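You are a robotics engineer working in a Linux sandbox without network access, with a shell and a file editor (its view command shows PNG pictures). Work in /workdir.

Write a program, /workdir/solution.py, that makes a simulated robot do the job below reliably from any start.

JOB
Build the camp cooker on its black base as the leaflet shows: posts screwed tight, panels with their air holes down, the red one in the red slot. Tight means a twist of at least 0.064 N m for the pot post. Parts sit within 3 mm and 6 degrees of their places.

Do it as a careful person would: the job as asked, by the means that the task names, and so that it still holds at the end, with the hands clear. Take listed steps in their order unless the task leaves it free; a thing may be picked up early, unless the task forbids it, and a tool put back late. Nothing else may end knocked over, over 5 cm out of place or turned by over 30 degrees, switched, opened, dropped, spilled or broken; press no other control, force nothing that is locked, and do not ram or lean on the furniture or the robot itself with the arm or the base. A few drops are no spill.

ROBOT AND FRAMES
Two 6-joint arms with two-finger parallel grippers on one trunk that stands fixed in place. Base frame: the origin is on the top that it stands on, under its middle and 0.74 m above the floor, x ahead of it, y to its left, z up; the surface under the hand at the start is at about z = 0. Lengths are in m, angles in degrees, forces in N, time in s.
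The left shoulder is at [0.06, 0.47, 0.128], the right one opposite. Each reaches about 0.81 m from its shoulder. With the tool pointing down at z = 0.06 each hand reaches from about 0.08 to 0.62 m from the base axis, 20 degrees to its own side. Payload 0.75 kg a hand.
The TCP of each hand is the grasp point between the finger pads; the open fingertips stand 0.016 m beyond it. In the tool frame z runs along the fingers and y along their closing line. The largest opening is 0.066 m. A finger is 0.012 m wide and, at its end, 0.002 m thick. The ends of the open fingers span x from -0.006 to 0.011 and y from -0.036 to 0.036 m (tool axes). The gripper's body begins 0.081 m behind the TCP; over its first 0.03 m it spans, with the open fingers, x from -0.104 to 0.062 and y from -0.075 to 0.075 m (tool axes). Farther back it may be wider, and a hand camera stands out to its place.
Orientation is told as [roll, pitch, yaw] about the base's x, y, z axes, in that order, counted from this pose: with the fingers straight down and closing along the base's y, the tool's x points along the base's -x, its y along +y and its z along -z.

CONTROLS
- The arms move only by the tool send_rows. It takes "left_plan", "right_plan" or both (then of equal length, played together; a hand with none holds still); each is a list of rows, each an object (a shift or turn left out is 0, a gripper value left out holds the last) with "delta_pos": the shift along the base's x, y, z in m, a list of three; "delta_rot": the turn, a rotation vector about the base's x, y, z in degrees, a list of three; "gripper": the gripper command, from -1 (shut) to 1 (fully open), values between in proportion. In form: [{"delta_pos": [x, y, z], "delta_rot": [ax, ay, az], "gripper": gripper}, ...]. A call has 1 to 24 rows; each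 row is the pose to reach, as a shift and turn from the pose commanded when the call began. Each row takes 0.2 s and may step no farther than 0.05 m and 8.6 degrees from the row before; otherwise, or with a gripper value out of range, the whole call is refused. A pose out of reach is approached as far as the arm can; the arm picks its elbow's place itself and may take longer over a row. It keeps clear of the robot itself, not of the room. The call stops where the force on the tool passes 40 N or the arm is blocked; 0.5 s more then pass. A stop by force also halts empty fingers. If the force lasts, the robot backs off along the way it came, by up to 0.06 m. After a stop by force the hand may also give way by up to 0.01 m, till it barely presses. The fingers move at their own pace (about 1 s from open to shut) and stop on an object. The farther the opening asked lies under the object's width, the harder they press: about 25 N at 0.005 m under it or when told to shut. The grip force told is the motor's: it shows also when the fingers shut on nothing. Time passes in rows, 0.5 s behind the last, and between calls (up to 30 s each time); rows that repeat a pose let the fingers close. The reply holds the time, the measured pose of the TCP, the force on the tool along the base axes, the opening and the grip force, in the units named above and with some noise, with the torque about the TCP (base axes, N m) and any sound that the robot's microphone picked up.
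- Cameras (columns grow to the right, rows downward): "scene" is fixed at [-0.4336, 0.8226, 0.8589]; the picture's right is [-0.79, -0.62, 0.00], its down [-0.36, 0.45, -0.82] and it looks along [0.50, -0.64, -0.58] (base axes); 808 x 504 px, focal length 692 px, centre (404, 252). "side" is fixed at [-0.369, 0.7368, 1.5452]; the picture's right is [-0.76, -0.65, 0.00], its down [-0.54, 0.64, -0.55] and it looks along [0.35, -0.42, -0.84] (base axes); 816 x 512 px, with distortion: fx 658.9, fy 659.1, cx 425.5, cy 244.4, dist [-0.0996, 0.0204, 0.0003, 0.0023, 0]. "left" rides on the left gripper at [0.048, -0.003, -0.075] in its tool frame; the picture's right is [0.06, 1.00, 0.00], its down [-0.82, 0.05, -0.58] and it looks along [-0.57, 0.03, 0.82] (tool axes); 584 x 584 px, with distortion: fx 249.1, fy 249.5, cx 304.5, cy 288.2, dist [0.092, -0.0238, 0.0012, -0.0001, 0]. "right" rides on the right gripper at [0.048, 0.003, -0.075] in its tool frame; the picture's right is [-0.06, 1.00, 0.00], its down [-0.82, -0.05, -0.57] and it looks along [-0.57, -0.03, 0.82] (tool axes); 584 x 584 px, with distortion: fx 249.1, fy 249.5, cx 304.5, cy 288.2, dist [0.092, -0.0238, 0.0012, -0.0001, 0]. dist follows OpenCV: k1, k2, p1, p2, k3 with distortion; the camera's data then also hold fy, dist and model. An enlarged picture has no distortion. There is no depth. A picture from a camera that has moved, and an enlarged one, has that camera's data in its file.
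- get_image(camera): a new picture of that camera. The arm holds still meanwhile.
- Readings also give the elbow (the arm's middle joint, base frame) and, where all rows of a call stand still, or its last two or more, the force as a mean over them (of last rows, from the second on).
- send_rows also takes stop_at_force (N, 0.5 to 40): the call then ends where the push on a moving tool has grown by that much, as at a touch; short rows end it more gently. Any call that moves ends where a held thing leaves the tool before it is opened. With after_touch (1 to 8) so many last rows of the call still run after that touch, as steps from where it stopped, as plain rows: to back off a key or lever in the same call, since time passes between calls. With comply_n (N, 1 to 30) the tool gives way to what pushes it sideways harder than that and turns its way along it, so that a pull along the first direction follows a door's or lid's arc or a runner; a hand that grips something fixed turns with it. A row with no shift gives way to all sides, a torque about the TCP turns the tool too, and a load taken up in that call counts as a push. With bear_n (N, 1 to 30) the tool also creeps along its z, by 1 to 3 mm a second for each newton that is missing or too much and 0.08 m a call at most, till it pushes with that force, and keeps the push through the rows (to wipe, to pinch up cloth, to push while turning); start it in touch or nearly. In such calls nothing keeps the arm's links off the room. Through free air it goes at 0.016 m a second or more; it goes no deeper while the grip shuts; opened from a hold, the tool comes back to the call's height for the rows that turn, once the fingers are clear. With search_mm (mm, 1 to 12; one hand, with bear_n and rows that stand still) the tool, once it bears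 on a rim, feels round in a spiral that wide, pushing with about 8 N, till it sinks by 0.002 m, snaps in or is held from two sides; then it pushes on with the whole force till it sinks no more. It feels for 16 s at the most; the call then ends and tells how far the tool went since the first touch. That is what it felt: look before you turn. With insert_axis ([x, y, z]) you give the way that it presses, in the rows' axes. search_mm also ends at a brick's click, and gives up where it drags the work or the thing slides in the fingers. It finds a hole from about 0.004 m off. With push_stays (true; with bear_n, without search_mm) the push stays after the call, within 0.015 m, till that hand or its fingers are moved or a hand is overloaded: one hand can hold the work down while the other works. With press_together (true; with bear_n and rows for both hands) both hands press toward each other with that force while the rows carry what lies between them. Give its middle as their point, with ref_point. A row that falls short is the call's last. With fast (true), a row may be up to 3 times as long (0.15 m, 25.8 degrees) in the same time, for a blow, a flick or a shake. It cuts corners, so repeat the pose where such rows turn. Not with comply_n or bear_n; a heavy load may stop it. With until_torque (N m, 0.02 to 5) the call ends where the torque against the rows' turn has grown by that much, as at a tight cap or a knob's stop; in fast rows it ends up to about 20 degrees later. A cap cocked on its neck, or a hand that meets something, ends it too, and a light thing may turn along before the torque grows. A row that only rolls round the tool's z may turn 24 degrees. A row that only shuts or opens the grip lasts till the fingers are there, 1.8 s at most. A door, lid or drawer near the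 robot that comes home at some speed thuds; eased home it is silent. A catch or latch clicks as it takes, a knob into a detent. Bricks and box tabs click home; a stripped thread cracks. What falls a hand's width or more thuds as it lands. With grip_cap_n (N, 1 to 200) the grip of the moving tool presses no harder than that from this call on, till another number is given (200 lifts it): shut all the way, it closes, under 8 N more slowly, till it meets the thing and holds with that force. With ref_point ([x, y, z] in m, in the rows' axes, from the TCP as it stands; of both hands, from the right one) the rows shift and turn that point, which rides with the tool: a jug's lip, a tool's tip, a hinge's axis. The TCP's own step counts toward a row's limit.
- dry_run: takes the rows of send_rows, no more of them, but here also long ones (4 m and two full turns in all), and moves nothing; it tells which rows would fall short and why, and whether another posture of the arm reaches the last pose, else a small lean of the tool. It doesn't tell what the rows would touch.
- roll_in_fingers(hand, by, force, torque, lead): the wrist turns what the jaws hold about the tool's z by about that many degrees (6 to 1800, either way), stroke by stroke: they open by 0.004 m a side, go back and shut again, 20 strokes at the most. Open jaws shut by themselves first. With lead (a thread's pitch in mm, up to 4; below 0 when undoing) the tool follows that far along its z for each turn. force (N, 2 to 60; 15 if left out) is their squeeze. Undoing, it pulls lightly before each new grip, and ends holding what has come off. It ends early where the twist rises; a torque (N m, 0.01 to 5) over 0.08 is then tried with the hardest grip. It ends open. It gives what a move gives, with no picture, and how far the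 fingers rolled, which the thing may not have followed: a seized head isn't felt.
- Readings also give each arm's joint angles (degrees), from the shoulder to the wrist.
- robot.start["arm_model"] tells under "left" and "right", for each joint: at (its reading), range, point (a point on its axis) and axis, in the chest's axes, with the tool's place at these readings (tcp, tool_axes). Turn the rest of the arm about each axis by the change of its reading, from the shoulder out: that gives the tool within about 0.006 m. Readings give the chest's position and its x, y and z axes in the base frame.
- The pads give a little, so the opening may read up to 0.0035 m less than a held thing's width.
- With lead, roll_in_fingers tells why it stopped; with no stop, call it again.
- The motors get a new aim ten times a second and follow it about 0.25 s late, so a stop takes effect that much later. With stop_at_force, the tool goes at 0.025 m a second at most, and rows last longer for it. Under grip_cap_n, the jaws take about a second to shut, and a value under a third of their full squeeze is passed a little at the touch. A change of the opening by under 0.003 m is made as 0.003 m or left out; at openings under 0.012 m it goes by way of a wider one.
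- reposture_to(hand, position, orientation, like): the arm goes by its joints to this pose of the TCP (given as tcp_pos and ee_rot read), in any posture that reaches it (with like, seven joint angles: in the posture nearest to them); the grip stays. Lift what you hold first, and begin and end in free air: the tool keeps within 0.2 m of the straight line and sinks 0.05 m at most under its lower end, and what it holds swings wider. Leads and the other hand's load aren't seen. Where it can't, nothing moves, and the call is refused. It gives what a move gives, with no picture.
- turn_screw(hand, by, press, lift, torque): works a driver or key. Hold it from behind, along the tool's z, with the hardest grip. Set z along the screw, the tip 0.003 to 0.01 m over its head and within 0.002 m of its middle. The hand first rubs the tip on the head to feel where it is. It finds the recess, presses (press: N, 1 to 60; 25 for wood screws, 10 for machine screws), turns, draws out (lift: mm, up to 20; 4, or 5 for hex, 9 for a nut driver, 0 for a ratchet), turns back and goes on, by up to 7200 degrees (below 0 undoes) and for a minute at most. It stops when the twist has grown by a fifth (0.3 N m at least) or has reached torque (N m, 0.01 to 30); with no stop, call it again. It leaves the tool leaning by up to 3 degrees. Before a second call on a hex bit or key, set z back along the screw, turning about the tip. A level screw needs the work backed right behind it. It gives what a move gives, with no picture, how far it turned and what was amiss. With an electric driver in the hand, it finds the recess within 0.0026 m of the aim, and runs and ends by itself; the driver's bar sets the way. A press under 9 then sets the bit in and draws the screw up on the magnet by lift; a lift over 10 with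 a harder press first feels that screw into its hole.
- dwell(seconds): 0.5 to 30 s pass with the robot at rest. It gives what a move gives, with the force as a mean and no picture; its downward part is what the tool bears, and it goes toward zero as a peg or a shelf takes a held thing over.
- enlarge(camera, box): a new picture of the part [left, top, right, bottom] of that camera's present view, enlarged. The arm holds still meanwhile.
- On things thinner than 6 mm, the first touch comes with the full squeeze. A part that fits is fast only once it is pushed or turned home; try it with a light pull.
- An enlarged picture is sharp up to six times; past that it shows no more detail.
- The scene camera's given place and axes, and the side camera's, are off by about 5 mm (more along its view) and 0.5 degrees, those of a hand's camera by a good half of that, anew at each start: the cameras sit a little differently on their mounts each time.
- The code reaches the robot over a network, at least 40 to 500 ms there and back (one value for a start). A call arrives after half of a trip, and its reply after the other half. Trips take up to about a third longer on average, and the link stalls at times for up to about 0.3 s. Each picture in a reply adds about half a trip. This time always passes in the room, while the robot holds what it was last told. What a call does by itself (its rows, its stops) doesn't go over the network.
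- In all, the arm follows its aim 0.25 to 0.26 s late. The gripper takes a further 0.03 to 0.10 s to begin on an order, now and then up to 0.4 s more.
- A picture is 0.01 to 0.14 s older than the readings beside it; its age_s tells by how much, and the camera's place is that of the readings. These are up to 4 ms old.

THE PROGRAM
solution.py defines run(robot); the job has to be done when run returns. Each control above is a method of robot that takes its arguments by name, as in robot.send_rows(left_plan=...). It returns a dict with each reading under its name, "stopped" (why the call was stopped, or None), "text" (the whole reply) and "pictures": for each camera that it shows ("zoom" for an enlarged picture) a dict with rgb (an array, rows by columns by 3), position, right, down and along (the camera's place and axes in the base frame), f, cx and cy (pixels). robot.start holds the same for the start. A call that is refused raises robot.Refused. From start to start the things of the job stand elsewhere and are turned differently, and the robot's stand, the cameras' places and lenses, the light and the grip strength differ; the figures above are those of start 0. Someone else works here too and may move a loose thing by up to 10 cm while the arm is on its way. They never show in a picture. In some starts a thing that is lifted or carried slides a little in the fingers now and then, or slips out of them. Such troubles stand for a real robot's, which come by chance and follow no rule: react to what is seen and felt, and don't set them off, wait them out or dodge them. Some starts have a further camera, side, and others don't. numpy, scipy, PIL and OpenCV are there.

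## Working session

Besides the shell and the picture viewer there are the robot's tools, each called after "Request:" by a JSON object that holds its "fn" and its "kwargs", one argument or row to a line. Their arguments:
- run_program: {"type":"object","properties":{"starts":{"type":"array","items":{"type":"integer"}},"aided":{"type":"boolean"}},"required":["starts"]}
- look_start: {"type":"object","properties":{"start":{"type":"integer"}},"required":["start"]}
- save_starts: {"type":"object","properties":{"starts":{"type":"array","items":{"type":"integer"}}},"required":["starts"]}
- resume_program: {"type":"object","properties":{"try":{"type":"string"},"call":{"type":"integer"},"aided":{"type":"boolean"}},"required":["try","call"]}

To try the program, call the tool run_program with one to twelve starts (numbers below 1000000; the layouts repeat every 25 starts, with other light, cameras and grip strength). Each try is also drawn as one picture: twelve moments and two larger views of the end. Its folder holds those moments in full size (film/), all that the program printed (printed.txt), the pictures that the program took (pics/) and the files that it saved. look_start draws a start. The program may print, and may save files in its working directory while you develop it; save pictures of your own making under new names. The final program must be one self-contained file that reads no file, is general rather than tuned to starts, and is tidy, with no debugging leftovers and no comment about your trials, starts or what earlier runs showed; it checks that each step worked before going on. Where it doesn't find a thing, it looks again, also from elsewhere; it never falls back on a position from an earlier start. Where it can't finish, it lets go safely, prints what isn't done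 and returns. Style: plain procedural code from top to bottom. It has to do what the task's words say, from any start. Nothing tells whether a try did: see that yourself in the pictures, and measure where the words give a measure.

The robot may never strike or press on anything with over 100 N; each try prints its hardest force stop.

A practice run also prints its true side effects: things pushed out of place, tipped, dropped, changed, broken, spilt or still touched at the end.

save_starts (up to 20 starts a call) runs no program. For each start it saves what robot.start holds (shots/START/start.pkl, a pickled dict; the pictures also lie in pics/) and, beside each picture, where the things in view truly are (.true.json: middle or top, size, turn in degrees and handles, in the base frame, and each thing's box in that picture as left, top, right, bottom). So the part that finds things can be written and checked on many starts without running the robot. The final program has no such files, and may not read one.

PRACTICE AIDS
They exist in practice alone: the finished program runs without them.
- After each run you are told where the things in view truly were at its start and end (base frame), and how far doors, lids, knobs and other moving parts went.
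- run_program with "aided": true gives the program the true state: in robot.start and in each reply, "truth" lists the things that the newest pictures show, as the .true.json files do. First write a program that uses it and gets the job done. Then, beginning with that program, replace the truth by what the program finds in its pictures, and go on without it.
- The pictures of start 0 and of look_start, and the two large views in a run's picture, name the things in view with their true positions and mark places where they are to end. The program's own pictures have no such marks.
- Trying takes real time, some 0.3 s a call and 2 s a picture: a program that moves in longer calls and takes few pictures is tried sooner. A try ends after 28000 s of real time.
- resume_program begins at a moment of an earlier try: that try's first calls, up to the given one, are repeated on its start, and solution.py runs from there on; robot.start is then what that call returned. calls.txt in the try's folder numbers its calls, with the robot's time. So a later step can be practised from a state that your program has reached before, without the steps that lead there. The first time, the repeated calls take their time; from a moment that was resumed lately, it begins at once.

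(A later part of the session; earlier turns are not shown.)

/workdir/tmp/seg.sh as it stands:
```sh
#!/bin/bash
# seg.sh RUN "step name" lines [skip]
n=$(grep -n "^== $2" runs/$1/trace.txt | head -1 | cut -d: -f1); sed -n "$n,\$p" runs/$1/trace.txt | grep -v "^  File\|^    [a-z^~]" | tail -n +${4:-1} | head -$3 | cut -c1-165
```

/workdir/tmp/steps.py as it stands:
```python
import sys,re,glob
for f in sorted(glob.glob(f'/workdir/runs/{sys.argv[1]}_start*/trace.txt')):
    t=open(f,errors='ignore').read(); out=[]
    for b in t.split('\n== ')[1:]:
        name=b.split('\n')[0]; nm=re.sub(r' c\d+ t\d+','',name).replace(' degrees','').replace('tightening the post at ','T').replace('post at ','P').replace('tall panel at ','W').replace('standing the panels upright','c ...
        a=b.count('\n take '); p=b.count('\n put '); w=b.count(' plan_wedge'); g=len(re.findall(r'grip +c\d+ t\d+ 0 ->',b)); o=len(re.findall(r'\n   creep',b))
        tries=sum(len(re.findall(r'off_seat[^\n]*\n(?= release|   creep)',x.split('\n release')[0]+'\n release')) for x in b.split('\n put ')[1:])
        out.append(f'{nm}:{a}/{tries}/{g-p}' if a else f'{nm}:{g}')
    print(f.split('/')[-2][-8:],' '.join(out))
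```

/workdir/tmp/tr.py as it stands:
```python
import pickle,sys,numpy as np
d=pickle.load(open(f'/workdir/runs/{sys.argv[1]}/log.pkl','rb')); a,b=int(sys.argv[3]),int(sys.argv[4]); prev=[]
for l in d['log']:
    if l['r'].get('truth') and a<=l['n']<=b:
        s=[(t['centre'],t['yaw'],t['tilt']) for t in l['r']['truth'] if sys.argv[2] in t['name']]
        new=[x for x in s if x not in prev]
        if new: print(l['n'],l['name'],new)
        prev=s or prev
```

Request:
{"fn": "run_program", "kwargs": {
  "starts": [318,319,321,322,323,324,300,301,302,303,304,306],
  "aided": true
}}

```text
start 318: the program ran to its end; ended at 1913 s after 1021 calls; force stops 0; side effects: none; picture: runs/041_start318/film.png
truly, at the start (base frame, m): priming pan middle [0.163, -0.127, 0.013], turned 31.0 degrees; red can stove middle [0.43, -0.17, 0.032], turned -90.0 degrees; copper filler cover middle [0.34, -0.17, 0.018], turned -90.0 degrees; pot ring middle [0.177, -0.334, 0.019], turned 64.0 degrees; blue brew pot middle [0.41, -0.31, 0.044], turned -90.0 degrees; blue brew lid middle [0.227, 0.377, 0.024], turned -45.0 degrees; low windscreen panel middle [0.4, 0.15, 0.032], turned 0.0 degrees; tall windscreen panel middle [0.4, 0.197, 0.052], turned 0.0 degrees; tall windscreen panel middle [0.4, 0.242, 0.052], turned 0.0 degrees; tall windscreen panel middle [0.4, 0.287, 0.052], turned 0.0 degrees; tall windscreen panel middle [0.4, 0.332, 0.052], turned 0.0 degrees; tall windscreen panel middle [0.4, 0.377, 0.052], turned 0.0 degrees; pot post middle [0.265, 0.145, 0.051], turned -90.0 degrees; pot post middle [0.265, 0.2, 0.051], turned -90.0 degrees; pot post middle [0.265, 0.255, 0.051], turned -90.0 degrees; cooker base middle [0.335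, -0.005, 0.02], turned -90.0 degrees
truly, at the end (base frame, m): priming pan middle [0.335, -0.005, 0.027], turned -25.0 degrees; red can stove middle [0.335, -0.004, 0.044], turned 86.0 degrees; copper filler cover middle [0.334, -0.004, 0.07], turned 70.0 degrees; pot ring middle [0.335, -0.006, 0.1], turned 150.0 degrees; blue brew pot middle [0.333, -0.021, 0.128], turned -90.0 degrees; blue brew lid middle [0.334, -0.005, 0.171], turned 60.0 degrees; low windscreen panel middle [0.257, -0.006, 0.042], turned -89.0 degrees; tall windscreen panel middle [0.374, -0.073, 0.062], turned 31.0 degrees; tall windscreen panel middle [0.295, -0.073, 0.062], turned -29.0 degrees; tall windscreen panel middle [0.413, -0.005, 0.062], turned -89.0 degrees; tall windscreen panel middle [0.374, 0.062, 0.062], turned -29.0 degrees; tall windscreen panel middle [0.296, 0.062, 0.062], turned -149.0 degrees; pot post middle [0.311, -0.046, 0.061], turned -77.0 degrees; pot post middle [0.382, -0.006, 0.061], turned -76.0 degrees; pot post middle [0.311, 0.035, 0.061], turned -121.0 degrees; green camp t-shirt middle [0.596, -0.435, 0.035], its own corners (two of the hem, then the upper outer ends) [[0.677, -0.44, 0.002], [0.601, -0.458, 0.001], [0.58, -0.336, 0.001], [0.657, -0.508, 0.003]], the middle of its top edge [0.504, -0.383, 0.002], 17% lying open
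 RECOVER pan c290 t598 Lost('the pan is not where it was') open 17.8
 look_for pan c297 t616 [168.7 -131.0 3.9]
   found [132.9 -67.3 -3.8] tilt 1
 RECOVER stove c472 t912 Trouble('the stove does not show in the fingers') open 56.5
finished c1019 t1905

start 319: the program ran to its end; ended at 2095 s after 1050 calls; force stops 0; side effects: none; picture: runs/041_start319/film.png
truly, at the start (base frame, m): priming pan middle [0.189, -0.143, 0.017], turned 97.0 degrees; red can stove middle [0.43, -0.22, 0.032], turned -90.0 degrees; copper filler cover middle [0.34, -0.22, 0.018], turned -90.0 degrees; pot ring middle [0.222, -0.399, 0.02], turned -72.0 degrees; blue brew pot middle [0.41, -0.359, 0.044], turned -90.0 degrees; blue brew lid middle [0.234, 0.39, 0.02], turned 30.0 degrees; low windscreen panel middle [0.4, 0.1, 0.032], turned 0.0 degrees; tall windscreen panel middle [0.4, 0.148, 0.052], turned 0.0 degrees; tall windscreen panel middle [0.4, 0.193, 0.052], turned 0.0 degrees; tall windscreen panel middle [0.4, 0.238, 0.052], turned 0.0 degrees; tall windscreen panel middle [0.4, 0.283, 0.052], turned 0.0 degrees; tall windscreen panel middle [0.4, 0.328, 0.052], turned 0.0 degrees; pot post middle [0.265, 0.095, 0.051], turned -90.0 degrees; pot post middle [0.265, 0.15, 0.051], turned -90.0 degrees; pot post middle [0.265, 0.205, 0.051], turned -90.0 degrees; cooker base middle [0.335, -0.055, 0.02], turned -90.0 degrees
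truly, at the end (base frame, m): priming pan middle [0.335, -0.057, 0.027], turned 88.0 degrees; red can stove middle [0.336, -0.056, 0.044], turned -118.0 degrees; copper filler cover middle [0.336, -0.056, 0.07], turned -104.0 degrees; pot ring middle [0.335, -0.055, 0.1], turned 30.0 degrees; blue brew pot middle [0.41, -0.359, 0.044], turned -90.0 degrees; blue brew lid middle [0.234, 0.391, 0.02], turned 30.0 degrees; low windscreen panel middle [0.4, 0.1, 0.032], turned 0.0 degrees; tall windscreen panel middle [0.373, -0.124, 0.062], turned 31.0 degrees; tall windscreen panel middle [0.296, -0.123, 0.062], turned -29.0 degrees; tall windscreen panel middle [0.406, 0.227, 0.022], turned 9.0 degrees; tall windscreen panel middle [0.4, 0.284, 0.051], turned 0.0 degrees; tall windscreen panel middle [0.4, 0.329, 0.051], turned 0.0 degrees; pot post middle [0.311, -0.096, 0.061], turned -138.0 degrees; pot post middle [0.382, -0.056, 0.061], turned -93.0 degrees; pot post middle [0.311, -0.015, 0.061], turned -121.0 degrees; cooker base middle [0.335, -0.056, 0.02], turned -90.0 degrees
401.5 268.1 9.0]
   found [407.1 146.1 9.0] tilt 0
 RECOVER tall panel c713 t1314 Lost('the tall panel is not where it was') open 22.3
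 look_for tall panel c722 t1337 [407.1 146.1 9.0]
   found [400.9 153.4 9.0] tilt 0
 RECOVER tall panel c732 t1358 Lost('the tall panel is not where it was') open 22.3
 look_for tall panel c740 t1375 [400.9 153.4 9.0]
   found [400.0 153.2 9.0] tilt 0
 RECOVER tall panel c752 t1406 Lost('the tall panel is not where it was') open 22.5
 look_for tall panel c761 t1429 [400.0 153.2 9.0]
   found [398.6 153.9 9.0] tilt 0
 RECOVER tall panel c771 t1449 Lost('the tall panel is not where it was') open 21.6
 look_for tall panel c779 t1466 [398.6 153.9 9.0]
   found [400.9 153.6 9.0] tilt 0
 RECOVER tall panel c790 t1497 Lost('the tall panel is not where it was') open 22.1
 look_for tall panel c799 t1520 [400.9 153.6 9.0]
   found [405.3 252.6 9.0] tilt 0
 RECOVER tall panel c810 t1547 Lost('the tall panel is not where it was') open 22.7
 look_for tall panel c819 t1570 [405.3 252.6 9.0]
   found [401.9 266.7 9.0] tilt 0
FAILED tall panel at 0 degrees c826 t1581 Trouble('the tall panel would not stay in its seat')
 RECOVER tall panel c834 t1603 Lost('the tall panel is not where it was') open 22.5
 look_for tall panel c843 t1625 [401.9 266.7 9.0]
   found [406.6 146.4 9.0] tilt 0
 RECOVER tall panel c853 t1646 Lost('the tall panel is not where it was') open 21.6
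 look_for tall panel c861 t1663 [406.6 146.4 9.0]
   found [404.4 253.7 9.0] tilt 0
 RECOVER tall panel c871 t1686 Lost('the tall panel is not where it was') open 22.3
 look_for tall panel c878 t1702 [404.4 253.7 9.0]
   found [405.6 270.6 9.0] tilt 0
 RECOVER tall panel c889 t1727 Lost('the tall panel is not where it was') open 22.5
 look_for tall panel c896 t1743 [405.6 270.6 9.0]
   found [405.3 148.5 9.0] tilt 0
 RECOVER tall panel c908 t1775 Lost('the tall panel is not where it was') open 21.6
 look_for tall panel c917 t1799 [405.3 148.5 9.0]
   found [403.3 256.5 9.0] tilt 0
 RECOVER tall panel c928 t1826 Lost('the tall panel is not where it was') open 22.1
 look_for tall panel c937 t1850 [403.3 256.5 9.0]
   found [400.9 267.6 9.0] tilt 0
 RECOVER tall panel c948 t1877 Lost('the tall panel is not where it was') open 21.4
 look_for tall panel c957 t1900 [400.9 267.6 9.0]
FAILED tall panel at 0 degrees c1002 t1985 Trouble('the tall panel was not found')
 look_for tall panel c1006 t2002 None
FAILED tall panel at 0 degrees c1044 t2076 Trouble('the tall panel was not found')

start 321: the program ran to its end; ended at 1487 s after 819 calls; force stops 0; side effects: none; picture: runs/041_start321/film.png
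truly, at the start (base frame, m): priming pan middle [0.164, -0.096, 0.013], turned -87.0 degrees; red can stove middle [0.422, -0.249, 0.032], turned -87.0 degrees; copper filler cover middle [0.34, -0.22, 0.018], turned -90.0 degrees; pot ring middle [0.224, -0.337, 0.02], turned -166.0 degrees; blue brew pot middle [0.41, -0.36, 0.044], turned -90.0 degrees; blue brew lid middle [0.165, 0.263, 0.021], turned 165.0 degrees; low windscreen panel middle [0.4, 0.1, 0.032], turned 0.0 degrees; tall windscreen panel middle [0.4, 0.147, 0.052], turned 0.0 degrees; tall windscreen panel middle [0.4, 0.192, 0.052], turned 0.0 degrees; tall windscreen panel middle [0.4, 0.237, 0.052], turned 0.0 degrees; tall windscreen panel middle [0.4, 0.282, 0.052], turned 0.0 degrees; tall windscreen panel middle [0.4, 0.327, 0.052], turned 0.0 degrees; pot post middle [0.265, 0.095, 0.051], turned -90.0 degrees; pot post middle [0.265, 0.15, 0.051], turned -90.0 degrees; pot post middle [0.265, 0.205, 0.051], turned -90.0 degrees; cooker base middle [0.335, -0.055, 0.02], turned -90.0 degrees
truly, at the end (base frame, m): priming pan middle [0.334, -0.055, 0.027], turned -35.0 degrees; red can stove middle [0.335, -0.057, 0.044], turned -130.0 degrees; copper filler cover middle [0.334, -0.057, 0.07], turned -105.0 degrees; pot ring middle [0.334, -0.056, 0.1], turned 150.0 degrees; blue brew pot middle [0.335, -0.07, 0.128], turned -90.0 degrees; blue brew lid middle [0.334, -0.056, 0.171], turned 90.0 degrees; low windscreen panel middle [0.256, -0.055, 0.042], turned -90.0 degrees; tall windscreen panel middle [0.372, -0.124, 0.062], turned -149.0 degrees; tall windscreen panel middle [0.295, -0.124, 0.062], turned -29.0 degrees; tall windscreen panel middle [0.412, -0.056, 0.062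], turned -89.0 degrees; tall windscreen panel middle [0.374, 0.011, 0.062], turned -29.0 degrees; tall windscreen panel middle [0.295, 0.012, 0.062], turned -149.0 degrees; pot post middle [0.31, -0.096, 0.061], turned -117.0 degrees; pot post middle [0.381, -0.056, 0.061], turned -71.0 degrees; pot post middle [0.31, -0.015, 0.061], turned -107.0 degrees; green camp t-shirt middle [0.596, -0.485, 0.035], its own corners (two of the hem, then the upper outer ends) [[0.677, -0.49, 0.002], [0.601, -0.508, 0.001], [0.58, -0.386, 0.001], [0.657, -0.558, 0.003]], the middle of its top edge [0.504, -0.433, 0.002], 17% lying open
finished c816 t1479

start 322: the program ran to its end; ended at 803 s after 395 calls; force stops 0; side effects: none; picture: runs/041_start322/film.png
truly, at the start (base frame, m): priming pan middle [0.173, -0.043, 0.015], turned 48.0 degrees; red can stove middle [0.43, -0.17, 0.032], turned -90.0 degrees; copper filler cover middle [0.34, -0.17, 0.018], turned -90.0 degrees; pot ring middle [0.207, -0.358, 0.02], turned 57.0 degrees; blue brew pot middle [0.41, -0.309, 0.044], turned -90.0 degrees; blue brew lid middle [0.229, 0.367, 0.024], turned -33.0 degrees; low windscreen panel middle [0.4, 0.15, 0.032], turned 0.0 degrees; tall windscreen panel middle [0.4, 0.198, 0.052], turned 0.0 degrees; tall windscreen panel middle [0.4, 0.243, 0.052], turned 0.0 degrees; tall windscreen panel middle [0.4, 0.288, 0.052], turned 0.0 degrees; tall windscreen panel middle [0.4, 0.333, 0.052], turned 0.0 degrees; tall windscreen panel middle [0.4, 0.378, 0.052], turned 0.0 degrees; pot post middle [0.265, 0.145, 0.051], turned -90.0 degrees; pot post middle [0.265, 0.2, 0.051], turned -90.0 degrees; pot post middle [0.265, 0.255, 0.051],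 turned -90.0 degrees; cooker base middle [0.335, -0.005, 0.02], turned -90.0 degrees
truly, at the end (base frame, m): priming pan middle [0.334, -0.007, 0.027], turned 9.0 degrees; red can stove middle [0.333, -0.007, 0.044], turned -29.0 degrees; copper filler cover middle [0.333, -0.008, 0.07], turned -44.0 degrees; pot ring middle [0.207, -0.358, 0.02], turned 57.0 degrees; blue brew pot middle [0.41, -0.31, 0.044], turned -90.0 degrees; blue brew lid middle [0.229, 0.367, 0.024], turned -33.0 degrees; low windscreen panel middle [0.4, 0.15, 0.032], turned 0.0 degrees; tall windscreen panel middle [0.4, 0.199, 0.051], turned 0.0 degrees; tall windscreen panel middle [0.4, 0.244, 0.051], turned 0.0 degrees; tall windscreen panel middle [0.4, 0.289, 0.051], turned 0.0 degrees; tall windscreen panel middle [0.4, 0.334, 0.051], turned 0.0 degrees; tall windscreen panel middle [0.4, 0.379, 0.051], turned 0.0 degrees; pot post middle [0.309, -0.047, 0.061], turned -89.0 degrees; pot post middle [0.381, -0.008, 0.061], turned 91.0 degrees; pot post middle [0.311, 0.035, 0.061], turned 56.0 degrees; green camp t-shirt middle [0.596, -0.435, 0.035], its own corners (two of the hem, then the upper outer ends) [[0.677, -0.439, 0.002], [0.601, -0.458, 0.001], [0.58, -0.336, 0.001], [0.657, -0.508, 0.003]], the middle of its top edge [0.504, -0.382, 0.002], 17% lying open
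missing ['post']
 look_for post c128 t260 None
   found [241.3 271.0 7.9] tilt 2
FAILED checking the stove c374 t773 Trouble('the left hand cannot reach [0.32 0.01 0.1 ]')
FAILED checking the stove c379 t780 Trouble('the left hand cannot reach [0.32 0.01 0.1 ]')
FAILED checking the stove c384 t788 Trouble('the left hand cannot reach [0.32 0.01 0.1 ]')
FAILED checking the stove c389 t795 Trouble('the left hand cannot reach [0.32 0.01 0.1 ]')

start 323: the program ran to its end; ended at 1580 s after 849 calls; force stops 0; side effects: none; picture: runs/041_start323/film.png
truly, at the start (base frame, m): priming pan middle [0.177, 0.084, 0.015], turned -178.0 degrees; red can stove middle [0.421, -0.256, 0.032], turned 166.0 degrees; copper filler cover middle [0.34, -0.22, 0.018], turned -90.0 degrees; pot ring middle [0.238, -0.34, 0.02], turned 94.0 degrees; blue brew pot middle [0.41, -0.359, 0.044], turned -90.0 degrees; blue brew lid middle [0.219, 0.351, 0.024], turned -116.0 degrees; low windscreen panel middle [0.4, 0.1, 0.032], turned 0.0 degrees; tall windscreen panel middle [0.4, 0.148, 0.052], turned 0.0 degrees; tall windscreen panel middle [0.4, 0.193, 0.052], turned 0.0 degrees; tall windscreen panel middle [0.4, 0.238, 0.052], turned 0.0 degrees; tall windscreen panel middle [0.4, 0.283, 0.052], turned 0.0 degrees; tall windscreen panel middle [0.4, 0.328, 0.052], turned 0.0 degrees; pot post middle [0.265, 0.095, 0.051], turned -90.0 degrees; pot post middle [0.265, 0.15, 0.051], turned -90.0 degrees; pot post middle [0.265, 0.205, 0.051], turned -90.0 degrees; cooker base middle [0.335, -0.055, 0.02], turned -90.0 degrees
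truly, at the end (base frame, m): priming pan middle [0.334, -0.055, 0.027], turned 148.0 degrees; red can stove middle [0.334, -0.054, 0.044], turned 122.0 degrees; copper filler cover middle [0.333, -0.055, 0.07], turned -165.0 degrees; pot ring middle [0.335, -0.056, 0.1], turned 150.0 degrees; blue brew pot middle [0.335, -0.069, 0.128], turned -90.0 degrees; blue brew lid middle [0.334, -0.055, 0.171], turned 19.0 degrees; low windscreen panel middle [0.256, -0.055, 0.042], turned -89.0 degrees; tall windscreen panel middle [0.374, -0.123, 0.062], turned -149.0 degrees; tall windscreen panel middle [0.295, -0.123, 0.062], turned -29.0 degrees; tall windscreen panel middle [0.412, -0.055, 0.062], turned -89.0 degrees; tall windscreen panel middle [0.373, 0.012, 0.062], turned -29.0 degrees; tall windscreen panel middle [0.294, 0.012, 0.062], turned -149.0 degrees; pot post middle [0.311, -0.096, 0.061], turned -121.0 degrees; pot post middle [0.381, -0.055, 0.061], turned -81.0 degrees; pot post middle [0.31, -0.015, 0.061], turned 33.0 degrees; cooker base middle [0.334, -0.056, 0.02], turned -90.0 degrees
finished c846 t1571

start 324: the program ran to its end; ended at 1693 s after 820 calls; force stops 0; side effects: none; picture: runs/041_start324/film.png
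truly, at the start (base frame, m): priming pan middle [0.17, -0.159, 0.014], turned -172.0 degrees; red can stove middle [0.43, -0.22, 0.032], turned -90.0 degrees; copper filler cover middle [0.346, -0.259, 0.018], turned 82.0 degrees; pot ring middle [0.203, -0.331, 0.02], turned 121.0 degrees; blue brew pot middle [0.41, -0.36, 0.044], turned -90.0 degrees; blue brew lid middle [0.21, 0.346, 0.024], turned -167.0 degrees; low windscreen panel middle [0.4, 0.1, 0.032], turned 0.0 degrees; tall windscreen panel middle [0.4, 0.147, 0.052], turned 0.0 degrees; tall windscreen panel middle [0.4, 0.192, 0.052], turned 0.0 degrees; tall windscreen panel middle [0.4, 0.237, 0.052], turned 0.0 degrees; tall windscreen panel middle [0.4, 0.282, 0.052], turned 0.0 degrees; tall windscreen panel middle [0.4, 0.327, 0.052], turned 0.0 degrees; pot post middle [0.265, 0.095, 0.051], turned -90.0 degrees; pot post middle [0.265, 0.15, 0.051], turned -90.0 degrees; pot post middle [0.265, 0.205, 0.051], turned -90.0 degrees; cooker base middle [0.335, -0.055, 0.02], turned -90.0 degrees
truly, at the end (base frame, m): priming pan middle [0.335, -0.055, 0.027], turned 150.0 degrees; red can stove middle [0.335, -0.054, 0.044], turned -122.0 degrees; copper filler cover middle [0.334, -0.054, 0.07], turned -99.0 degrees; pot ring middle [0.335, -0.055, 0.1], turned 30.0 degrees; blue brew pot middle [0.334, -0.071, 0.128], turned -88.0 degrees; blue brew lid middle [0.335, -0.057, 0.171], turned -17.0 degrees; low windscreen panel middle [0.257, -0.055, 0.042], turned -89.0 degrees; tall windscreen panel middle [0.374, -0.123, 0.062], turned -150.0 degrees; tall windscreen panel middle [0.295, -0.123, 0.062], turned -29.0 degrees; tall windscreen panel middle [0.413, -0.056, 0.062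], turned -89.0 degrees; tall windscreen panel middle [0.374, 0.011, 0.062], turned -29.0 degrees; tall windscreen panel middle [0.295, 0.011, 0.062], turned -149.0 degrees; pot post middle [0.311, -0.097, 0.061], turned -121.0 degrees; pot post middle [0.382, -0.056, 0.061], turned -60.0 degrees; pot post middle [0.311, -0.015, 0.061], turned -105.0 degrees; cooker base middle [0.335, -0.056, 0.02], turned -90.0 degrees
finished c817 t1683

start 300: the program ran to its end; ended at 1469 s after 943 calls; force stops 0; side effects: none; picture: runs/041_start300/film.png
truly, at the start (base frame, m): priming pan middle [0.163, -0.089, 0.013], turned 28.0 degrees; red can stove middle [0.43, -0.22, 0.032], turned -90.0 degrees; copper filler cover middle [0.34, -0.22, 0.018], turned -90.0 degrees; pot ring middle [0.222, -0.367, 0.02], turned 100.0 degrees; blue brew pot middle [0.41, -0.359, 0.044], turned -90.0 degrees; blue brew lid middle [0.194, 0.307, 0.024], turned -151.0 degrees; low windscreen panel middle [0.4, 0.1, 0.032], turned 0.0 degrees; tall windscreen panel middle [0.4, 0.148, 0.052], turned 0.0 degrees; tall windscreen panel middle [0.4, 0.193, 0.052], turned 0.0 degrees; tall windscreen panel middle [0.4, 0.238, 0.052], turned 0.0 degrees; tall windscreen panel middle [0.4, 0.283, 0.052], turned 0.0 degrees; tall windscreen panel middle [0.4, 0.328, 0.052], turned 0.0 degrees; pot post middle [0.265, 0.095, 0.051], turned -90.0 degrees; pot post middle [0.265, 0.15, 0.051], turned -90.0 degrees; pot post middle [0.265, 0.205, 0.051], turned -90.0 degrees; cooker base middle [0.335, -0.055, 0.02], turned -90.0 degrees
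truly, at the end (base frame, m): priming pan middle [0.335, -0.055, 0.027], turned -21.0 degrees; red can stove middle [0.334, -0.056, 0.044], turned 0.0 degrees; copper filler cover middle [0.334, -0.055, 0.07], turned -105.0 degrees; pot ring middle [0.334, -0.055, 0.1], turned 30.0 degrees; blue brew pot middle [0.335, -0.071, 0.128], turned -91.0 degrees; blue brew lid middle [0.335, -0.057, 0.171], turned 13.0 degrees; low windscreen panel middle [0.256, -0.056, 0.042], turned -90.0 degrees; tall windscreen panel middle [0.373, -0.124, 0.062], turned -149.0 degrees; tall windscreen panel middle [0.295, -0.123, 0.062], turned -29.0 degrees; tall windscreen panel middle [0.412, -0.056, 0.062], turned -90.0 degrees; tall windscreen panel middle [0.373, 0.012, 0.062], turned -29.0 degrees; tall windscreen panel middle [0.296, 0.012, 0.062], turned -149.0 degrees; pot post middle [0.311, -0.097, 0.061], turned -121.0 degrees; pot post middle [0.381, -0.056, 0.061], turned -75.0 degrees; pot post middle [0.311, -0.015, 0.061], turned -120.0 degrees; cooker base middle [0.334, -0.056, 0.02], turned -90.0 degrees
finished c941 t1462

start 301: the program ran to its end; ended at 1987 s after 1006 calls; force stops 0; side effects: none; picture: runs/041_start301/film.png
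truly, at the start (base frame, m): priming pan middle [0.143, -0.043, 0.008], turned 12.0 degrees; red can stove middle [0.443, -0.225, 0.032], turned -54.0 degrees; copper filler cover middle [0.34, -0.22, 0.018], turned -90.0 degrees; pot ring middle [0.217, -0.352, 0.02], turned -160.0 degrees; blue brew pot middle [0.41, -0.359, 0.044], turned -90.0 degrees; blue brew lid middle [0.254, 0.338, 0.024], turned -74.0 degrees; low windscreen panel middle [0.4, 0.1, 0.032], turned 0.0 degrees; tall windscreen panel middle [0.4, 0.148, 0.052], turned 0.0 degrees; tall windscreen panel middle [0.4, 0.193, 0.052], turned 0.0 degrees; tall windscreen panel middle [0.4, 0.238, 0.052], turned 0.0 degrees; tall windscreen panel middle [0.4, 0.283, 0.052], turned 0.0 degrees; tall windscreen panel middle [0.4, 0.328, 0.052], turned 0.0 degrees; pot post middle [0.265, 0.095, 0.051], turned -90.0 degrees; pot post middle [0.265, 0.15, 0.051], turned -90.0 degrees; pot post middle [0.265, 0.205, 0.051], turned -90.0 degrees; cooker base middle [0.335, -0.055, 0.02], turned -90.0 degrees
truly, at the end (base frame, m): priming pan middle [0.336, -0.055, 0.027], turned 66.0 degrees; red can stove middle [0.336, -0.054, 0.044], turned -82.0 degrees; copper filler cover middle [0.335, -0.054, 0.07], turned -165.0 degrees; pot ring middle [0.335, -0.055, 0.1], turned 150.0 degrees; blue brew pot middle [0.334, -0.069, 0.128], turned -90.0 degrees; blue brew lid middle [0.333, -0.054, 0.171], turned -27.0 degrees; low windscreen panel middle [0.257, -0.054, 0.042], turned -90.0 degrees; tall windscreen panel middle [0.374, -0.123, 0.062], turned -150.0 degrees; tall windscreen panel middle [0.296, -0.123, 0.062], turned -30.0 degrees; tall windscreen panel middle [0.413, -0.056, 0.062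], turned -90.0 degrees; tall windscreen panel middle [0.374, 0.012, 0.062], turned -30.0 degrees; tall windscreen panel middle [0.297, 0.012, 0.062], turned -149.0 degrees; pot post middle [0.311, -0.096, 0.061], turned -125.0 degrees; pot post middle [0.382, -0.056, 0.061], turned -75.0 degrees; pot post middle [0.312, -0.015, 0.061], turned -104.0 degrees; cooker base middle [0.335, -0.055, 0.02], turned -90.0 degrees
 slide pot c893 t1720 right cost 8.8 lean 20
 slide pot c950 t1854 right cost 9.1 lean 20
finished c1004 t1979

start 302: the program ran to its end; ended at 1706 s after 981 calls; force stops 0; side effects: none; picture: runs/041_start302/film.png
truly, at the start (base frame, m): priming pan middle [0.164, -0.205, 0.013], turned 167.0 degrees; red can stove middle [0.416, -0.244, 0.032], turned -176.0 degrees; copper filler cover middle [0.346, -0.207, 0.018], turned -73.0 degrees; pot ring middle [0.241, -0.333, 0.02], turned -178.0 degrees; blue brew pot middle [0.41, -0.36, 0.044], turned -90.0 degrees; blue brew lid middle [0.175, 0.337, 0.022], turned 166.0 degrees; low windscreen panel middle [0.4, 0.1, 0.032], turned 0.0 degrees; tall windscreen panel middle [0.4, 0.147, 0.052], turned 0.0 degrees; tall windscreen panel middle [0.4, 0.192, 0.052], turned 0.0 degrees; tall windscreen panel middle [0.4, 0.237, 0.052], turned 0.0 degrees; tall windscreen panel middle [0.4, 0.282, 0.052], turned 0.0 degrees; tall windscreen panel middle [0.4, 0.327, 0.052], turned 0.0 degrees; pot post middle [0.265, 0.095, 0.051], turned -90.0 degrees; pot post middle [0.265, 0.15, 0.051], turned -90.0 degrees; pot post middle [0.265, 0.205, 0.051], turned -90.0 degrees; cooker base middle [0.335, -0.055, 0.02], turned -90.0 degrees
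truly, at the end (base frame, m): priming pan middle [0.334, -0.055, 0.027], turned 59.0 degrees; red can stove middle [0.333, -0.055, 0.044], turned 22.0 degrees; copper filler cover middle [0.333, -0.055, 0.07], turned -13.0 degrees; pot ring middle [0.334, -0.057, 0.1], turned -90.0 degrees; blue brew pot middle [0.335, -0.07, 0.128], turned -89.0 degrees; blue brew lid middle [0.336, -0.055, 0.171], turned -27.0 degrees; low windscreen panel middle [0.256, -0.057, 0.042], turned -89.0 degrees; tall windscreen panel middle [0.373, -0.123, 0.062], turned -149.0 degrees; tall windscreen panel middle [0.296, -0.124, 0.062], turned -29.0 degrees; tall windscreen panel middle [0.412, -0.055, 0.062], turned -89.0 degrees; tall windscreen panel middle [0.373, 0.012, 0.062], turned -29.0 degrees; tall windscreen panel middle [0.294, 0.011, 0.062], turned -149.0 degrees; pot post middle [0.311, -0.097, 0.061], turned -171.0 degrees; pot post middle [0.381, -0.056, 0.061], turned -74.0 degrees; pot post middle [0.31, -0.016, 0.061], turned -104.0 degrees; green camp t-shirt middle [0.596, -0.485, 0.035], its own corners (two of the hem, then the upper outer ends) [[0.677, -0.49, 0.002], [0.601, -0.508, 0.001], [0.58, -0.386, 0.001], [0.657, -0.558, 0.003]], the middle of its top edge [0.504, -0.433, 0.002], 17% lying open
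 RECOVER ring c409 t805 Lost('a part slipped out of the right hand') open 0.0
finished c978 t1697

start 303: the program ran to its end; ended at 1758 s after 825 calls; force stops 0; side effects: none; picture: runs/041_start303/film.png
truly, at the start (base frame, m): priming pan middle [0.272, -0.223, 0.017], turned -90.0 degrees; red can stove middle [0.43, -0.22, 0.032], turned -90.0 degrees; copper filler cover middle [0.345, -0.244, 0.018], turned 39.0 degrees; pot ring middle [0.236, -0.33, 0.02], turned 2.0 degrees; blue brew pot middle [0.41, -0.359, 0.044], turned -90.0 degrees; blue brew lid middle [0.228, 0.334, 0.024], turned -90.0 degrees; low windscreen panel middle [0.4, 0.1, 0.032], turned 0.0 degrees; tall windscreen panel middle [0.4, 0.148, 0.052], turned 0.0 degrees; tall windscreen panel middle [0.4, 0.193, 0.052], turned 0.0 degrees; tall windscreen panel middle [0.4, 0.238, 0.052], turned 0.0 degrees; tall windscreen panel middle [0.4, 0.283, 0.052], turned 0.0 degrees; tall windscreen panel middle [0.4, 0.328, 0.052], turned 0.0 degrees; pot post middle [0.265, 0.095, 0.051], turned -90.0 degrees; pot post middle [0.265, 0.15, 0.051], turned -90.0 degrees; pot post middle [0.265, 0.205, 0.051], turned -90.0 degrees; cooker base middle [0.335, -0.055, 0.02], turned -90.0 degrees
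truly, at the end (base frame, m): priming pan middle [0.335, -0.056, 0.027], turned -59.0 degrees; red can stove middle [0.335, -0.057, 0.044], turned -135.0 degrees; copper filler cover middle [0.334, -0.056, 0.07], turned 24.0 degrees; pot ring middle [0.335, -0.057, 0.1], turned 30.0 degrees; blue brew pot middle [0.335, -0.071, 0.128], turned -90.0 degrees; blue brew lid middle [0.334, -0.057, 0.171], turned 45.0 degrees; low windscreen panel middle [0.257, -0.057, 0.042], turned -90.0 degrees; tall windscreen panel middle [0.373, -0.124, 0.062], turned -149.0 degrees; tall windscreen panel middle [0.295, -0.124, 0.062], turned -29.0 degrees; tall windscreen panel middle [0.412, -0.056, 0.062], turned -89.0 degrees; tall windscreen panel middle [0.374, 0.011, 0.062], turned -29.0 degrees; tall windscreen panel middle [0.295, 0.011, 0.062], turned -149.0 degrees; pot post middle [0.311, -0.097, 0.061], turned -123.0 degrees; pot post middle [0.381, -0.057, 0.061], turned -75.0 degrees; pot post middle [0.311, -0.016, 0.061], turned -121.0 degrees; cooker base middle [0.334, -0.056, 0.02], turned -90.0 degrees
finished c822 t1748

start 304: the program ran to its end; ended at 1420 s after 788 calls; force stops 0; side effects: none; picture: runs/041_start304/film.png
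truly, at the start (base frame, m): priming pan middle [0.192, -0.039, 0.017], turned -103.0 degrees; red can stove middle [0.43, -0.17, 0.032], turned -90.0 degrees; copper filler cover middle [0.351, -0.196, 0.018], turned 154.0 degrees; pot ring middle [0.215, -0.344, 0.02], turned 143.0 degrees; blue brew pot middle [0.41, -0.31, 0.044], turned -90.0 degrees; blue brew lid middle [0.227, 0.338, 0.024], turned -76.0 degrees; low windscreen panel middle [0.4, 0.15, 0.032], turned 0.0 degrees; tall windscreen panel middle [0.4, 0.197, 0.052], turned 0.0 degrees; tall windscreen panel middle [0.4, 0.242, 0.052], turned 0.0 degrees; tall windscreen panel middle [0.4, 0.287, 0.052], turned 0.0 degrees; tall windscreen panel middle [0.4, 0.332, 0.052], turned 0.0 degrees; tall windscreen panel middle [0.4, 0.377, 0.052], turned 0.0 degrees; pot post middle [0.265, 0.145, 0.051], turned -90.0 degrees; pot post middle [0.265, 0.2, 0.051], turned -90.0 degrees; pot post middle [0.265, 0.255, 0.051], turned -90.0 degrees; cooker base middle [0.335, -0.005, 0.02], turned -90.0 degrees
truly, at the end (base frame, m): priming pan middle [0.334, -0.006, 0.027], turned -96.0 degrees; red can stove middle [0.335, -0.005, 0.044], turned -30.0 degrees; copper filler cover middle [0.335, -0.006, 0.07], turned 140.0 degrees; pot ring middle [0.335, -0.005, 0.1], turned -91.0 degrees; blue brew pot middle [0.334, -0.021, 0.128], turned -91.0 degrees; blue brew lid middle [0.334, -0.006, 0.171], turned 29.0 degrees; low windscreen panel middle [0.257, -0.005, 0.042], turned -90.0 degrees; tall windscreen panel middle [0.373, -0.075, 0.062], turned -150.0 degrees; tall windscreen panel middle [0.295, -0.073, 0.062], turned -30.0 degrees; tall windscreen panel middle [0.413, -0.007, 0.062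], turned -90.0 degrees; tall windscreen panel middle [0.375, 0.061, 0.062], turned -30.0 degrees; tall windscreen panel middle [0.296, 0.062, 0.062], turned -150.0 degrees; pot post middle [0.311, -0.047, 0.061], turned -97.0 degrees; pot post middle [0.382, -0.007, 0.061], turned 60.0 degrees; pot post middle [0.312, 0.035, 0.061], turned -121.0 degrees; green camp t-shirt middle [0.596, -0.435, 0.035], its own corners (two of the hem, then the upper outer ends) [[0.677, -0.44, 0.002], [0.601, -0.458, 0.001], [0.58, -0.336, 0.001], [0.657, -0.508, 0.003]], the middle of its top edge [0.504, -0.383, 0.002], 17% lying open
finished c786 t1412

start 306: the program ran to its end; ended at 1250 s after 752 calls; force stops 0; side effects: none; picture: runs/041_start306/film.png
truly, at the start (base frame, m): priming pan middle [0.178, -0.029, 0.015], turned -57.0 degrees; red can stove middle [0.409, -0.221, 0.032], turned -108.0 degrees; copper filler cover middle [0.34, -0.22, 0.018], turned -90.0 degrees; pot ring middle [0.229, -0.395, 0.02], turned -68.0 degrees; blue brew pot middle [0.41, -0.36, 0.044], turned -90.0 degrees; blue brew lid middle [0.249, 0.339, 0.024], turned -126.0 degrees; low windscreen panel middle [0.4, 0.1, 0.032], turned 0.0 degrees; tall windscreen panel middle [0.4, 0.147, 0.052], turned 0.0 degrees; tall windscreen panel middle [0.4, 0.192, 0.052], turned 0.0 degrees; tall windscreen panel middle [0.4, 0.237, 0.052], turned 0.0 degrees; tall windscreen panel middle [0.4, 0.282, 0.052], turned 0.0 degrees; tall windscreen panel middle [0.4, 0.327, 0.052], turned 0.0 degrees; pot post middle [0.265, 0.095, 0.051], turned -90.0 degrees; pot post middle [0.265, 0.15, 0.051], turned -90.0 degrees; pot post middle [0.265, 0.205, 0.051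], turned -90.0 degrees; cooker base middle [0.335, -0.055, 0.02], turned -90.0 degrees
truly, at the end (base frame, m): priming pan middle [0.334, -0.057, 0.027], turned -71.0 degrees; red can stove middle [0.336, -0.056, 0.044], turned -137.0 degrees; copper filler cover middle [0.335, -0.057, 0.07], turned -104.0 degrees; pot ring middle [0.335, -0.056, 0.1], turned 31.0 degrees; blue brew pot middle [0.335, -0.071, 0.128], turned -89.0 degrees; blue brew lid middle [0.335, -0.057, 0.171], turned 8.0 degrees; low windscreen panel middle [0.256, -0.057, 0.042], turned -89.0 degrees; tall windscreen panel middle [0.374, -0.123, 0.062], turned 31.0 degrees; tall windscreen panel middle [0.296, -0.124, 0.062], turned -29.0 degrees; tall windscreen panel middle [0.412, -0.057, 0.062], turned -89.0 degrees; tall windscreen panel middle [0.373, 0.011, 0.062], turned -29.0 degrees; tall windscreen panel middle [0.295, 0.011, 0.062], turned -149.0 degrees; pot post middle [0.311, -0.097, 0.061], turned -121.0 degrees; pot post middle [0.381, -0.056, 0.061], turned -75.0 degrees; pot post middle [0.311, -0.016, 0.061], turned -120.0 degrees; cooker base middle [0.334, -0.056, 0.02], turned -90.0 degrees
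finished c749 t1243
```

```bash
cd /workdir; tmp/seg.sh 041_start319 "tall panel at 0" 22; n=$(grep -n "RECOVER" runs/041_start319/trace.txt | head -1); echo $n; c=$(echo $n | sed 's/.* c\([0-9]*\) .*/\1/'); python3 tmp/tr.py 041_start319 "tall wind" $((c-5)) $((c+6)) | cut -c1-330
```

```text
== tall panel at 0 degrees c548 t936
 take tall panel c548 t936 left cost 6.2 at [404.2 245.1 9.0] grip [0.0 0.0 77.0] lean 30
   grip   c550 t942 22 -> 21.8 0.1N
      fit280 c552 v[181] tall panel share 1.00 n 75 at [404.29 239.13   9.38] tilt 6.5 d [ 0.08 -5.94  0.38 -6.49 -0.12  0.05]
   creep  c553 t949 off [1.0 0.1 -0.4 0.2 -0.1 0.4] z 95.8 F [0.7 0.7 1.3]
   settle c553 t949 off [1.0 0.1 -0.4 0.2 -0.1 0.4] z 95.8 F [0.7 0.7 1.3]
   grip   c554 t950 0 -> 0.8 33.5N
   creep  c555 t952 off [-1.7 -0.4 0.2 -0.3 0.0 -0.2] z 124.4 F [-0.2 -0.6 -1.5]
      fit281 c556 v[182] tall panel share 0.99 n 77 at [402.72 240.22  39.98] tilt 0.8 d [ 0.08 -0.01  0.34  0.   -0.04 -0.01]
 put c556 t952 [78.0 0.0 10.0]
   [557 send_rows] stopped in row 5 (left hand): the held thing left the tool; the commanded pose is now the measured one []
a part slipped out of the left hand
 RECOVER tall panel c557 t954 Lost('a part slipped out of the left hand') open 0.0
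   grip   c558 t956 16 -> 16.0 0.0N
      fit282 c561 v[183] tall panel share 0.68 n 57 at [409.52 226.65  10.58] tilt 14.5 d [  5.23 -12.48   1.2   -8.03   0.12   1.4 ]
      fit283 c561 v[183] tall panel share 0.68 n 57 at [409.51 226.65  10.58] tilt 14.5 d [  5.22 -12.48   1.2   -8.03   0.12   1.39]
      fit284 c561 v[183] tall panel share 0.60 n 49 at [409.63 234.41   9.97] tilt 9.3 d [ 5.34 -4.72  0.6  -2.83  0.15  1.5 ]
      fit285 c564 v[183, 184] tall panel share 0.85 n 148 at [395.67 240.23  15.28] tilt 11.8 d [-1.13  3.8  -1.24  2.56  0.75 -1.04]
 take tall panel c564 t970 left cost 7.6 at [395.7 240.2 15.3] grip [0.0 0.0 77.0] lean 30
   grip   c565 t972 22 -> 22.1 0.1N
      fit286 c569 v[185] tall panel share 1.00 n 73 at [395.68 239.71  15.73] tilt 12.0 d [ 0.01 -0.52  0.45 -0.19  0.09 -0.01]
      fit287 c571 v[186] tall panel share 0.69 n 53 at [403.17 248.44  14.72] tilt 0.8 d [-0.72  3.52  0.01 -0.8   0.   -0.42]
854: RECOVER tall panel c557 t954 Lost('a part slipped out of the left hand') open 0.0
552 enlarge [([0.373, -0.124, 0.062], 31.0, 0), ([0.296, -0.123, 0.062], -29.0, 0), ([0.4, 0.239, 0.051], 0.0, 6), ([0.4, 0.284, 0.051], 0.0, 6), ([0.4, 0.329, 0.051], 0.0, 6)]
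554 send_rows [([0.4, 0.236, 0.052], 0.0, 2)]
555 send_rows [([0.398, 0.237, 0.082], 0.0, 1)]
556 enlarge [([0.399, 0.236, 0.082], 0.0, 1)]
557 send_rows [([0.399, 0.24, 0.057], -1.0, 12)]
```

```bash
cd /workdir; sed -n "/^== checking the stove/,/^== letting/p" runs/041_start322/trace.txt | head -50 | cut -c1-170; python3 tmp/steps.py 041
```

```text
== checking the stove c372 t764
   grip   c374 t773 66 -> 65.8 0.1N
FAILED checking the stove c374 t773 Trouble('the left hand cannot reach [0.32 0.01 0.1 ]')
Traceback (most recent call last):
  File "solution.py", line 1854, in act
    try: action(*a)
         ~~~~~~^^^^
  File "solution.py", line 1684, in check_work
    untouched = untouched + 1 if inspect(part) else 0
                                 ~~~~~~~^^^^^^
  File "solution.py", line 1665, in inspect
    hover(plan, thing, cell.base @ plan.seat)
    ~~~~~^^^^^^^^^^^^^^^^^^^^^^^^^^^^^^^^^^^^
  File "solution.py", line 1295, in hover
    carry(plan.arm, shift(z=clear_of(thing, plan.grip)) @ pose @ plan.grip)
    ~~~~~^^^^^^^^^^^^^^^^^^^^^^^^^^^^^^^^^^^^^^^^^^^^^^^^^^^^^^^^^^^^^^^^^^
  File "solution.py", line 1047, in carry
    travel(arm, *stops, goal)
    ~~~~~~^^^^^^^^^^^^^^^^^^^
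  File "solution.py", line 308, in travel
    raise Trouble("the %s hand cannot reach %s" % (arm.hand, goal[:3, 3].round(3)))
<run_path>.Trouble: the left hand cannot reach [0.32 0.01 0.1 ]
checking the stove: the left hand cannot reach [0.32 0.01 0.1 ]
== letting go c374 t773
== checking the stove c378 t778
   grip   c379 t780 66 -> 65.8 0.0N
FAILED checking the stove c379 t780 Trouble('the left hand cannot reach [0.32 0.01 0.1 ]')
Traceback (most recent call last):
  File "solution.py", line 1854, in act
    try: action(*a)
         ~~~~~~^^^^
  File "solution.py", line 1684, in check_work
    untouched = untouched + 1 if inspect(part) else 0
                                 ~~~~~~~^^^^^^
  File "solution.py", line 1665, in inspect
    hover(plan, thing, cell.base @ plan.seat)
    ~~~~~^^^^^^^^^^^^^^^^^^^^^^^^^^^^^^^^^^^^
  File "solution.py", line 1295, in hover
    carry(plan.arm, shift(z=clear_of(thing, plan.grip)) @ pose @ plan.grip)
    ~~~~~^^^^^^^^^^^^^^^^^^^^^^^^^^^^^^^^^^^^^^^^^^^^^^^^^^^^^^^^^^^^^^^^^^
  File "solution.py", line 1047, in carry
    travel(arm, *stops, goal)
    ~~~~~~^^^^^^^^^^^^^^^^^^^
  File "solution.py", line 308, in travel
    raise Trouble("the %s hand cannot reach %s" % (arm.hand, goal[:3, 3].round(3)))
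<run_path>.Trouble: the left hand cannot reach [0.32 0.01 0.1 ]
checking the stove: the left hand cannot reach [0.32 0.01 0.1 ]
== letting go c379 t780
== checking the stove c383 t786
   grip   c384 t788 66 -> 65.8 0.1N
start300 calibrating the left arm:0 finding the parts:0 P-120:1/2/0 P0:1/3/0 P120:1/14/0 T-120:6 T0:6 T120:6 pan:1/4/0 stove:1/4/0 cover:1/2/0 checking the stove:0 ring:1/2/0 W-60:2/4/9 W-120:1/2/1 W0:1/2/4 W60:1/3/1 W120:1/2/3 red:1/2/6 chk:4 pot:1/2/0 lid:2/4/0 the last check:0 drawing the hand back:0 drawing the hand back:0
start301 calibrating the left arm:0 finding the parts:0 P-120:1/2/0 P0:1/2/0 P120:1/4/0 T-120:6 T0:6 T120:6 pan:1/2/0 stove:1/2/0 cover:1/2/0 checking the stove:0 ring:1/2/0 W-60:2/5/1 W-120:1/2/3 W0:1/2/1 W60:1/2/3 W120:1/2/1 red:1/2/5 chk:5 pot:1/2/0 lid:2/4/0 the last check:7 drawing the hand back:0 drawing the hand back:0
start302 calibrating the left arm:0 finding the parts:0 P-120:1/2/0 P0:1/2/0 P120:1/3/0 T-120:6 T0:6 T120:6 pan:1/2/0 stove:3/12/0 cover:1/2/0 checking the stove:0 ring:2/2/1 W-60:2/4/4 W-120:1/5/1 W0:1/2/2 W60:1/3/2 W120:1/2/1 red:1/2/24 chk:0 pot:1/2/0 lid:1/2/0 the last check:0 drawing the hand back:0 drawing the hand back:0
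start303 calibrating the left arm:0 finding the parts:0 P-120:1/2/0 P0:1/2/0 P120:1/2/0 T-120:6 T0:6 T120:6 pan:1/2/0 stove:1/5/0 cover:1/2/0 checking the stove:0 ring:1/2/0 W-60:2/4/1 W-120:1/2/3 W0:1/2/1 W60:1/3/4 W120:1/2/1 red:1/2/1 chk:3 pot:1/4/0 lid:1/2/0 the last check:0 drawing the hand back:0 drawing the hand back:0
start304 calibrating the left arm:0 finding the parts:0 P-120:1/2/0 P0:1/3/0 P120:1/2/0 T-120:6 T0:7 T120:6 pan:1/2/0 stove:1/2/0 cover:1/7/0 checking the stove:0 ring:1/2/0 W-60:2/4/3 W-120:1/2/1 W0:1/3/1 W60:1/2/1 W120:1/2/1 red:1/7/3 chk:1 pot:1/4/0 lid:1/4/0 the last check:0 drawing the hand back:0 drawing the hand back:0
start306 calibrating the left arm:0 finding the parts:0 P-120:1/2/0 P0:1/3/0 P120:1/2/0 T-120:6 T0:6 T120:6 pan:1/2/0 stove:1/2/0 cover:1/2/0 checking the stove:0 ring:1/2/0 W-60:2/4/4 W-120:1/2/1 W0:1/2/0 W60:1/2/2 W120:1/2/4 red:1/2/6 chk:1 pot:1/2/0 lid:1/2/0 the last check:0 drawing the hand back:0 drawing the hand back:0
start318 calibrating the left arm:0 finding the parts:0 P-120:1/4/0 P0:1/2/0 P120:1/8/0 T-120:6 T0:6 T120:6 pan:2/3/0 stove:1/4/0 cover:3/13/0 checking the stove:4/10/0 ring:1/2/0 W-60:2/5/1 W-120:1/2/3 W0:1/2/1 W60:1/2/1 W120:1/2/1 red:1/2/1 chk:0 pot:2/8/0 lid:1/3/0 the last check:0 drawing the hand back:0 drawing the hand back:0
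start319 calibrating the left arm:0 finding the parts:0 P-120:1/2/0 P0:1/2/0 P120:1/12/0 T-120:6 T0:6 T120:6 pan:1/2/0 stove:2/4/0 cover:1/2/0 checking the stove:0 ring:1/2/0 W-60:2/4/4 W-120:1/2/4 W0:7/0/0 letting go:0 letting go:0 W0:7/0/0 letting go:0 letting go:0 W0:7/0/0 letting go:0 letting go:0 W0:0 letting go:0 letting go:0 drawing the hand back:0 drawing the hand back:0
start321 calibrating the left arm:0 finding the parts:0 P-120:1/2/0 P0:1/2/0 P120:1/5/0 T-120:6 T0:10 T120:8 pan:1/2/0 stove:1/3/0 cover:1/2/0 checking the stove:0 ring:1/2/0 W-60:2/4/2 W-120:1/2/3 W0:1/2/1 W60:1/3/1 W120:1/2/1 red:1/4/0 chk:3 pot:1/2/0 lid:1/2/0 the last check:0 drawing the hand back:0 drawing the hand back:0
start322 calibrating the left arm:0 finding the parts:0 P-120:1/2/0 P0:1/8/0 P120:1/2/0 T-120:6 T0:7 T120:7 pan:1/2/0 stove:1/2/0 cover:1/2/0 checking the stove:0 letting go:0 letting go:0 checking the stove:0 letting go:0 letting go:0 checking the stove:0 letting go:0 letting go:0 checking the stove:0 letting go:0 letting go:0 drawing the hand back:0 drawing the hand back:0
start323 calibrating the left arm:0 finding the parts:0 P-120:1/2/0 P0:1/9/0 P120:1/2/0 T-120:6 T0:6 T120:7 pan:1/2/0 stove:1/6/0 cover:1/2/0 checking the stove:0 ring:1/2/0 W-60:2/4/2 W-120:1/3/2 W0:1/2/1 W60:1/2/1 W120:1/2/2 red:1/3/6 chk:5 pot:1/2/0 lid:1/2/0 the last check:0 drawing the hand back:0 drawing the hand back:0
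start324 calibrating the left arm:0 finding the parts:0 P-120:1/2/0 P0:1/2/0 P120:1/2/0 T-120:6 T0:6 T120:6 pan:1/2/0 stove:2/9/0 cover:2/5/0 checking the stove:0 ring:1/2/0 W-60:2/4/2 W-120:1/2/2 W0:1/3/2 W60:1/3/1 W120:1/3/1 red:1/2/1 chk:0 pot:1/2/0 lid:1/4/0 the last check:0 drawing the hand back:0 drawing the hand back:0
```

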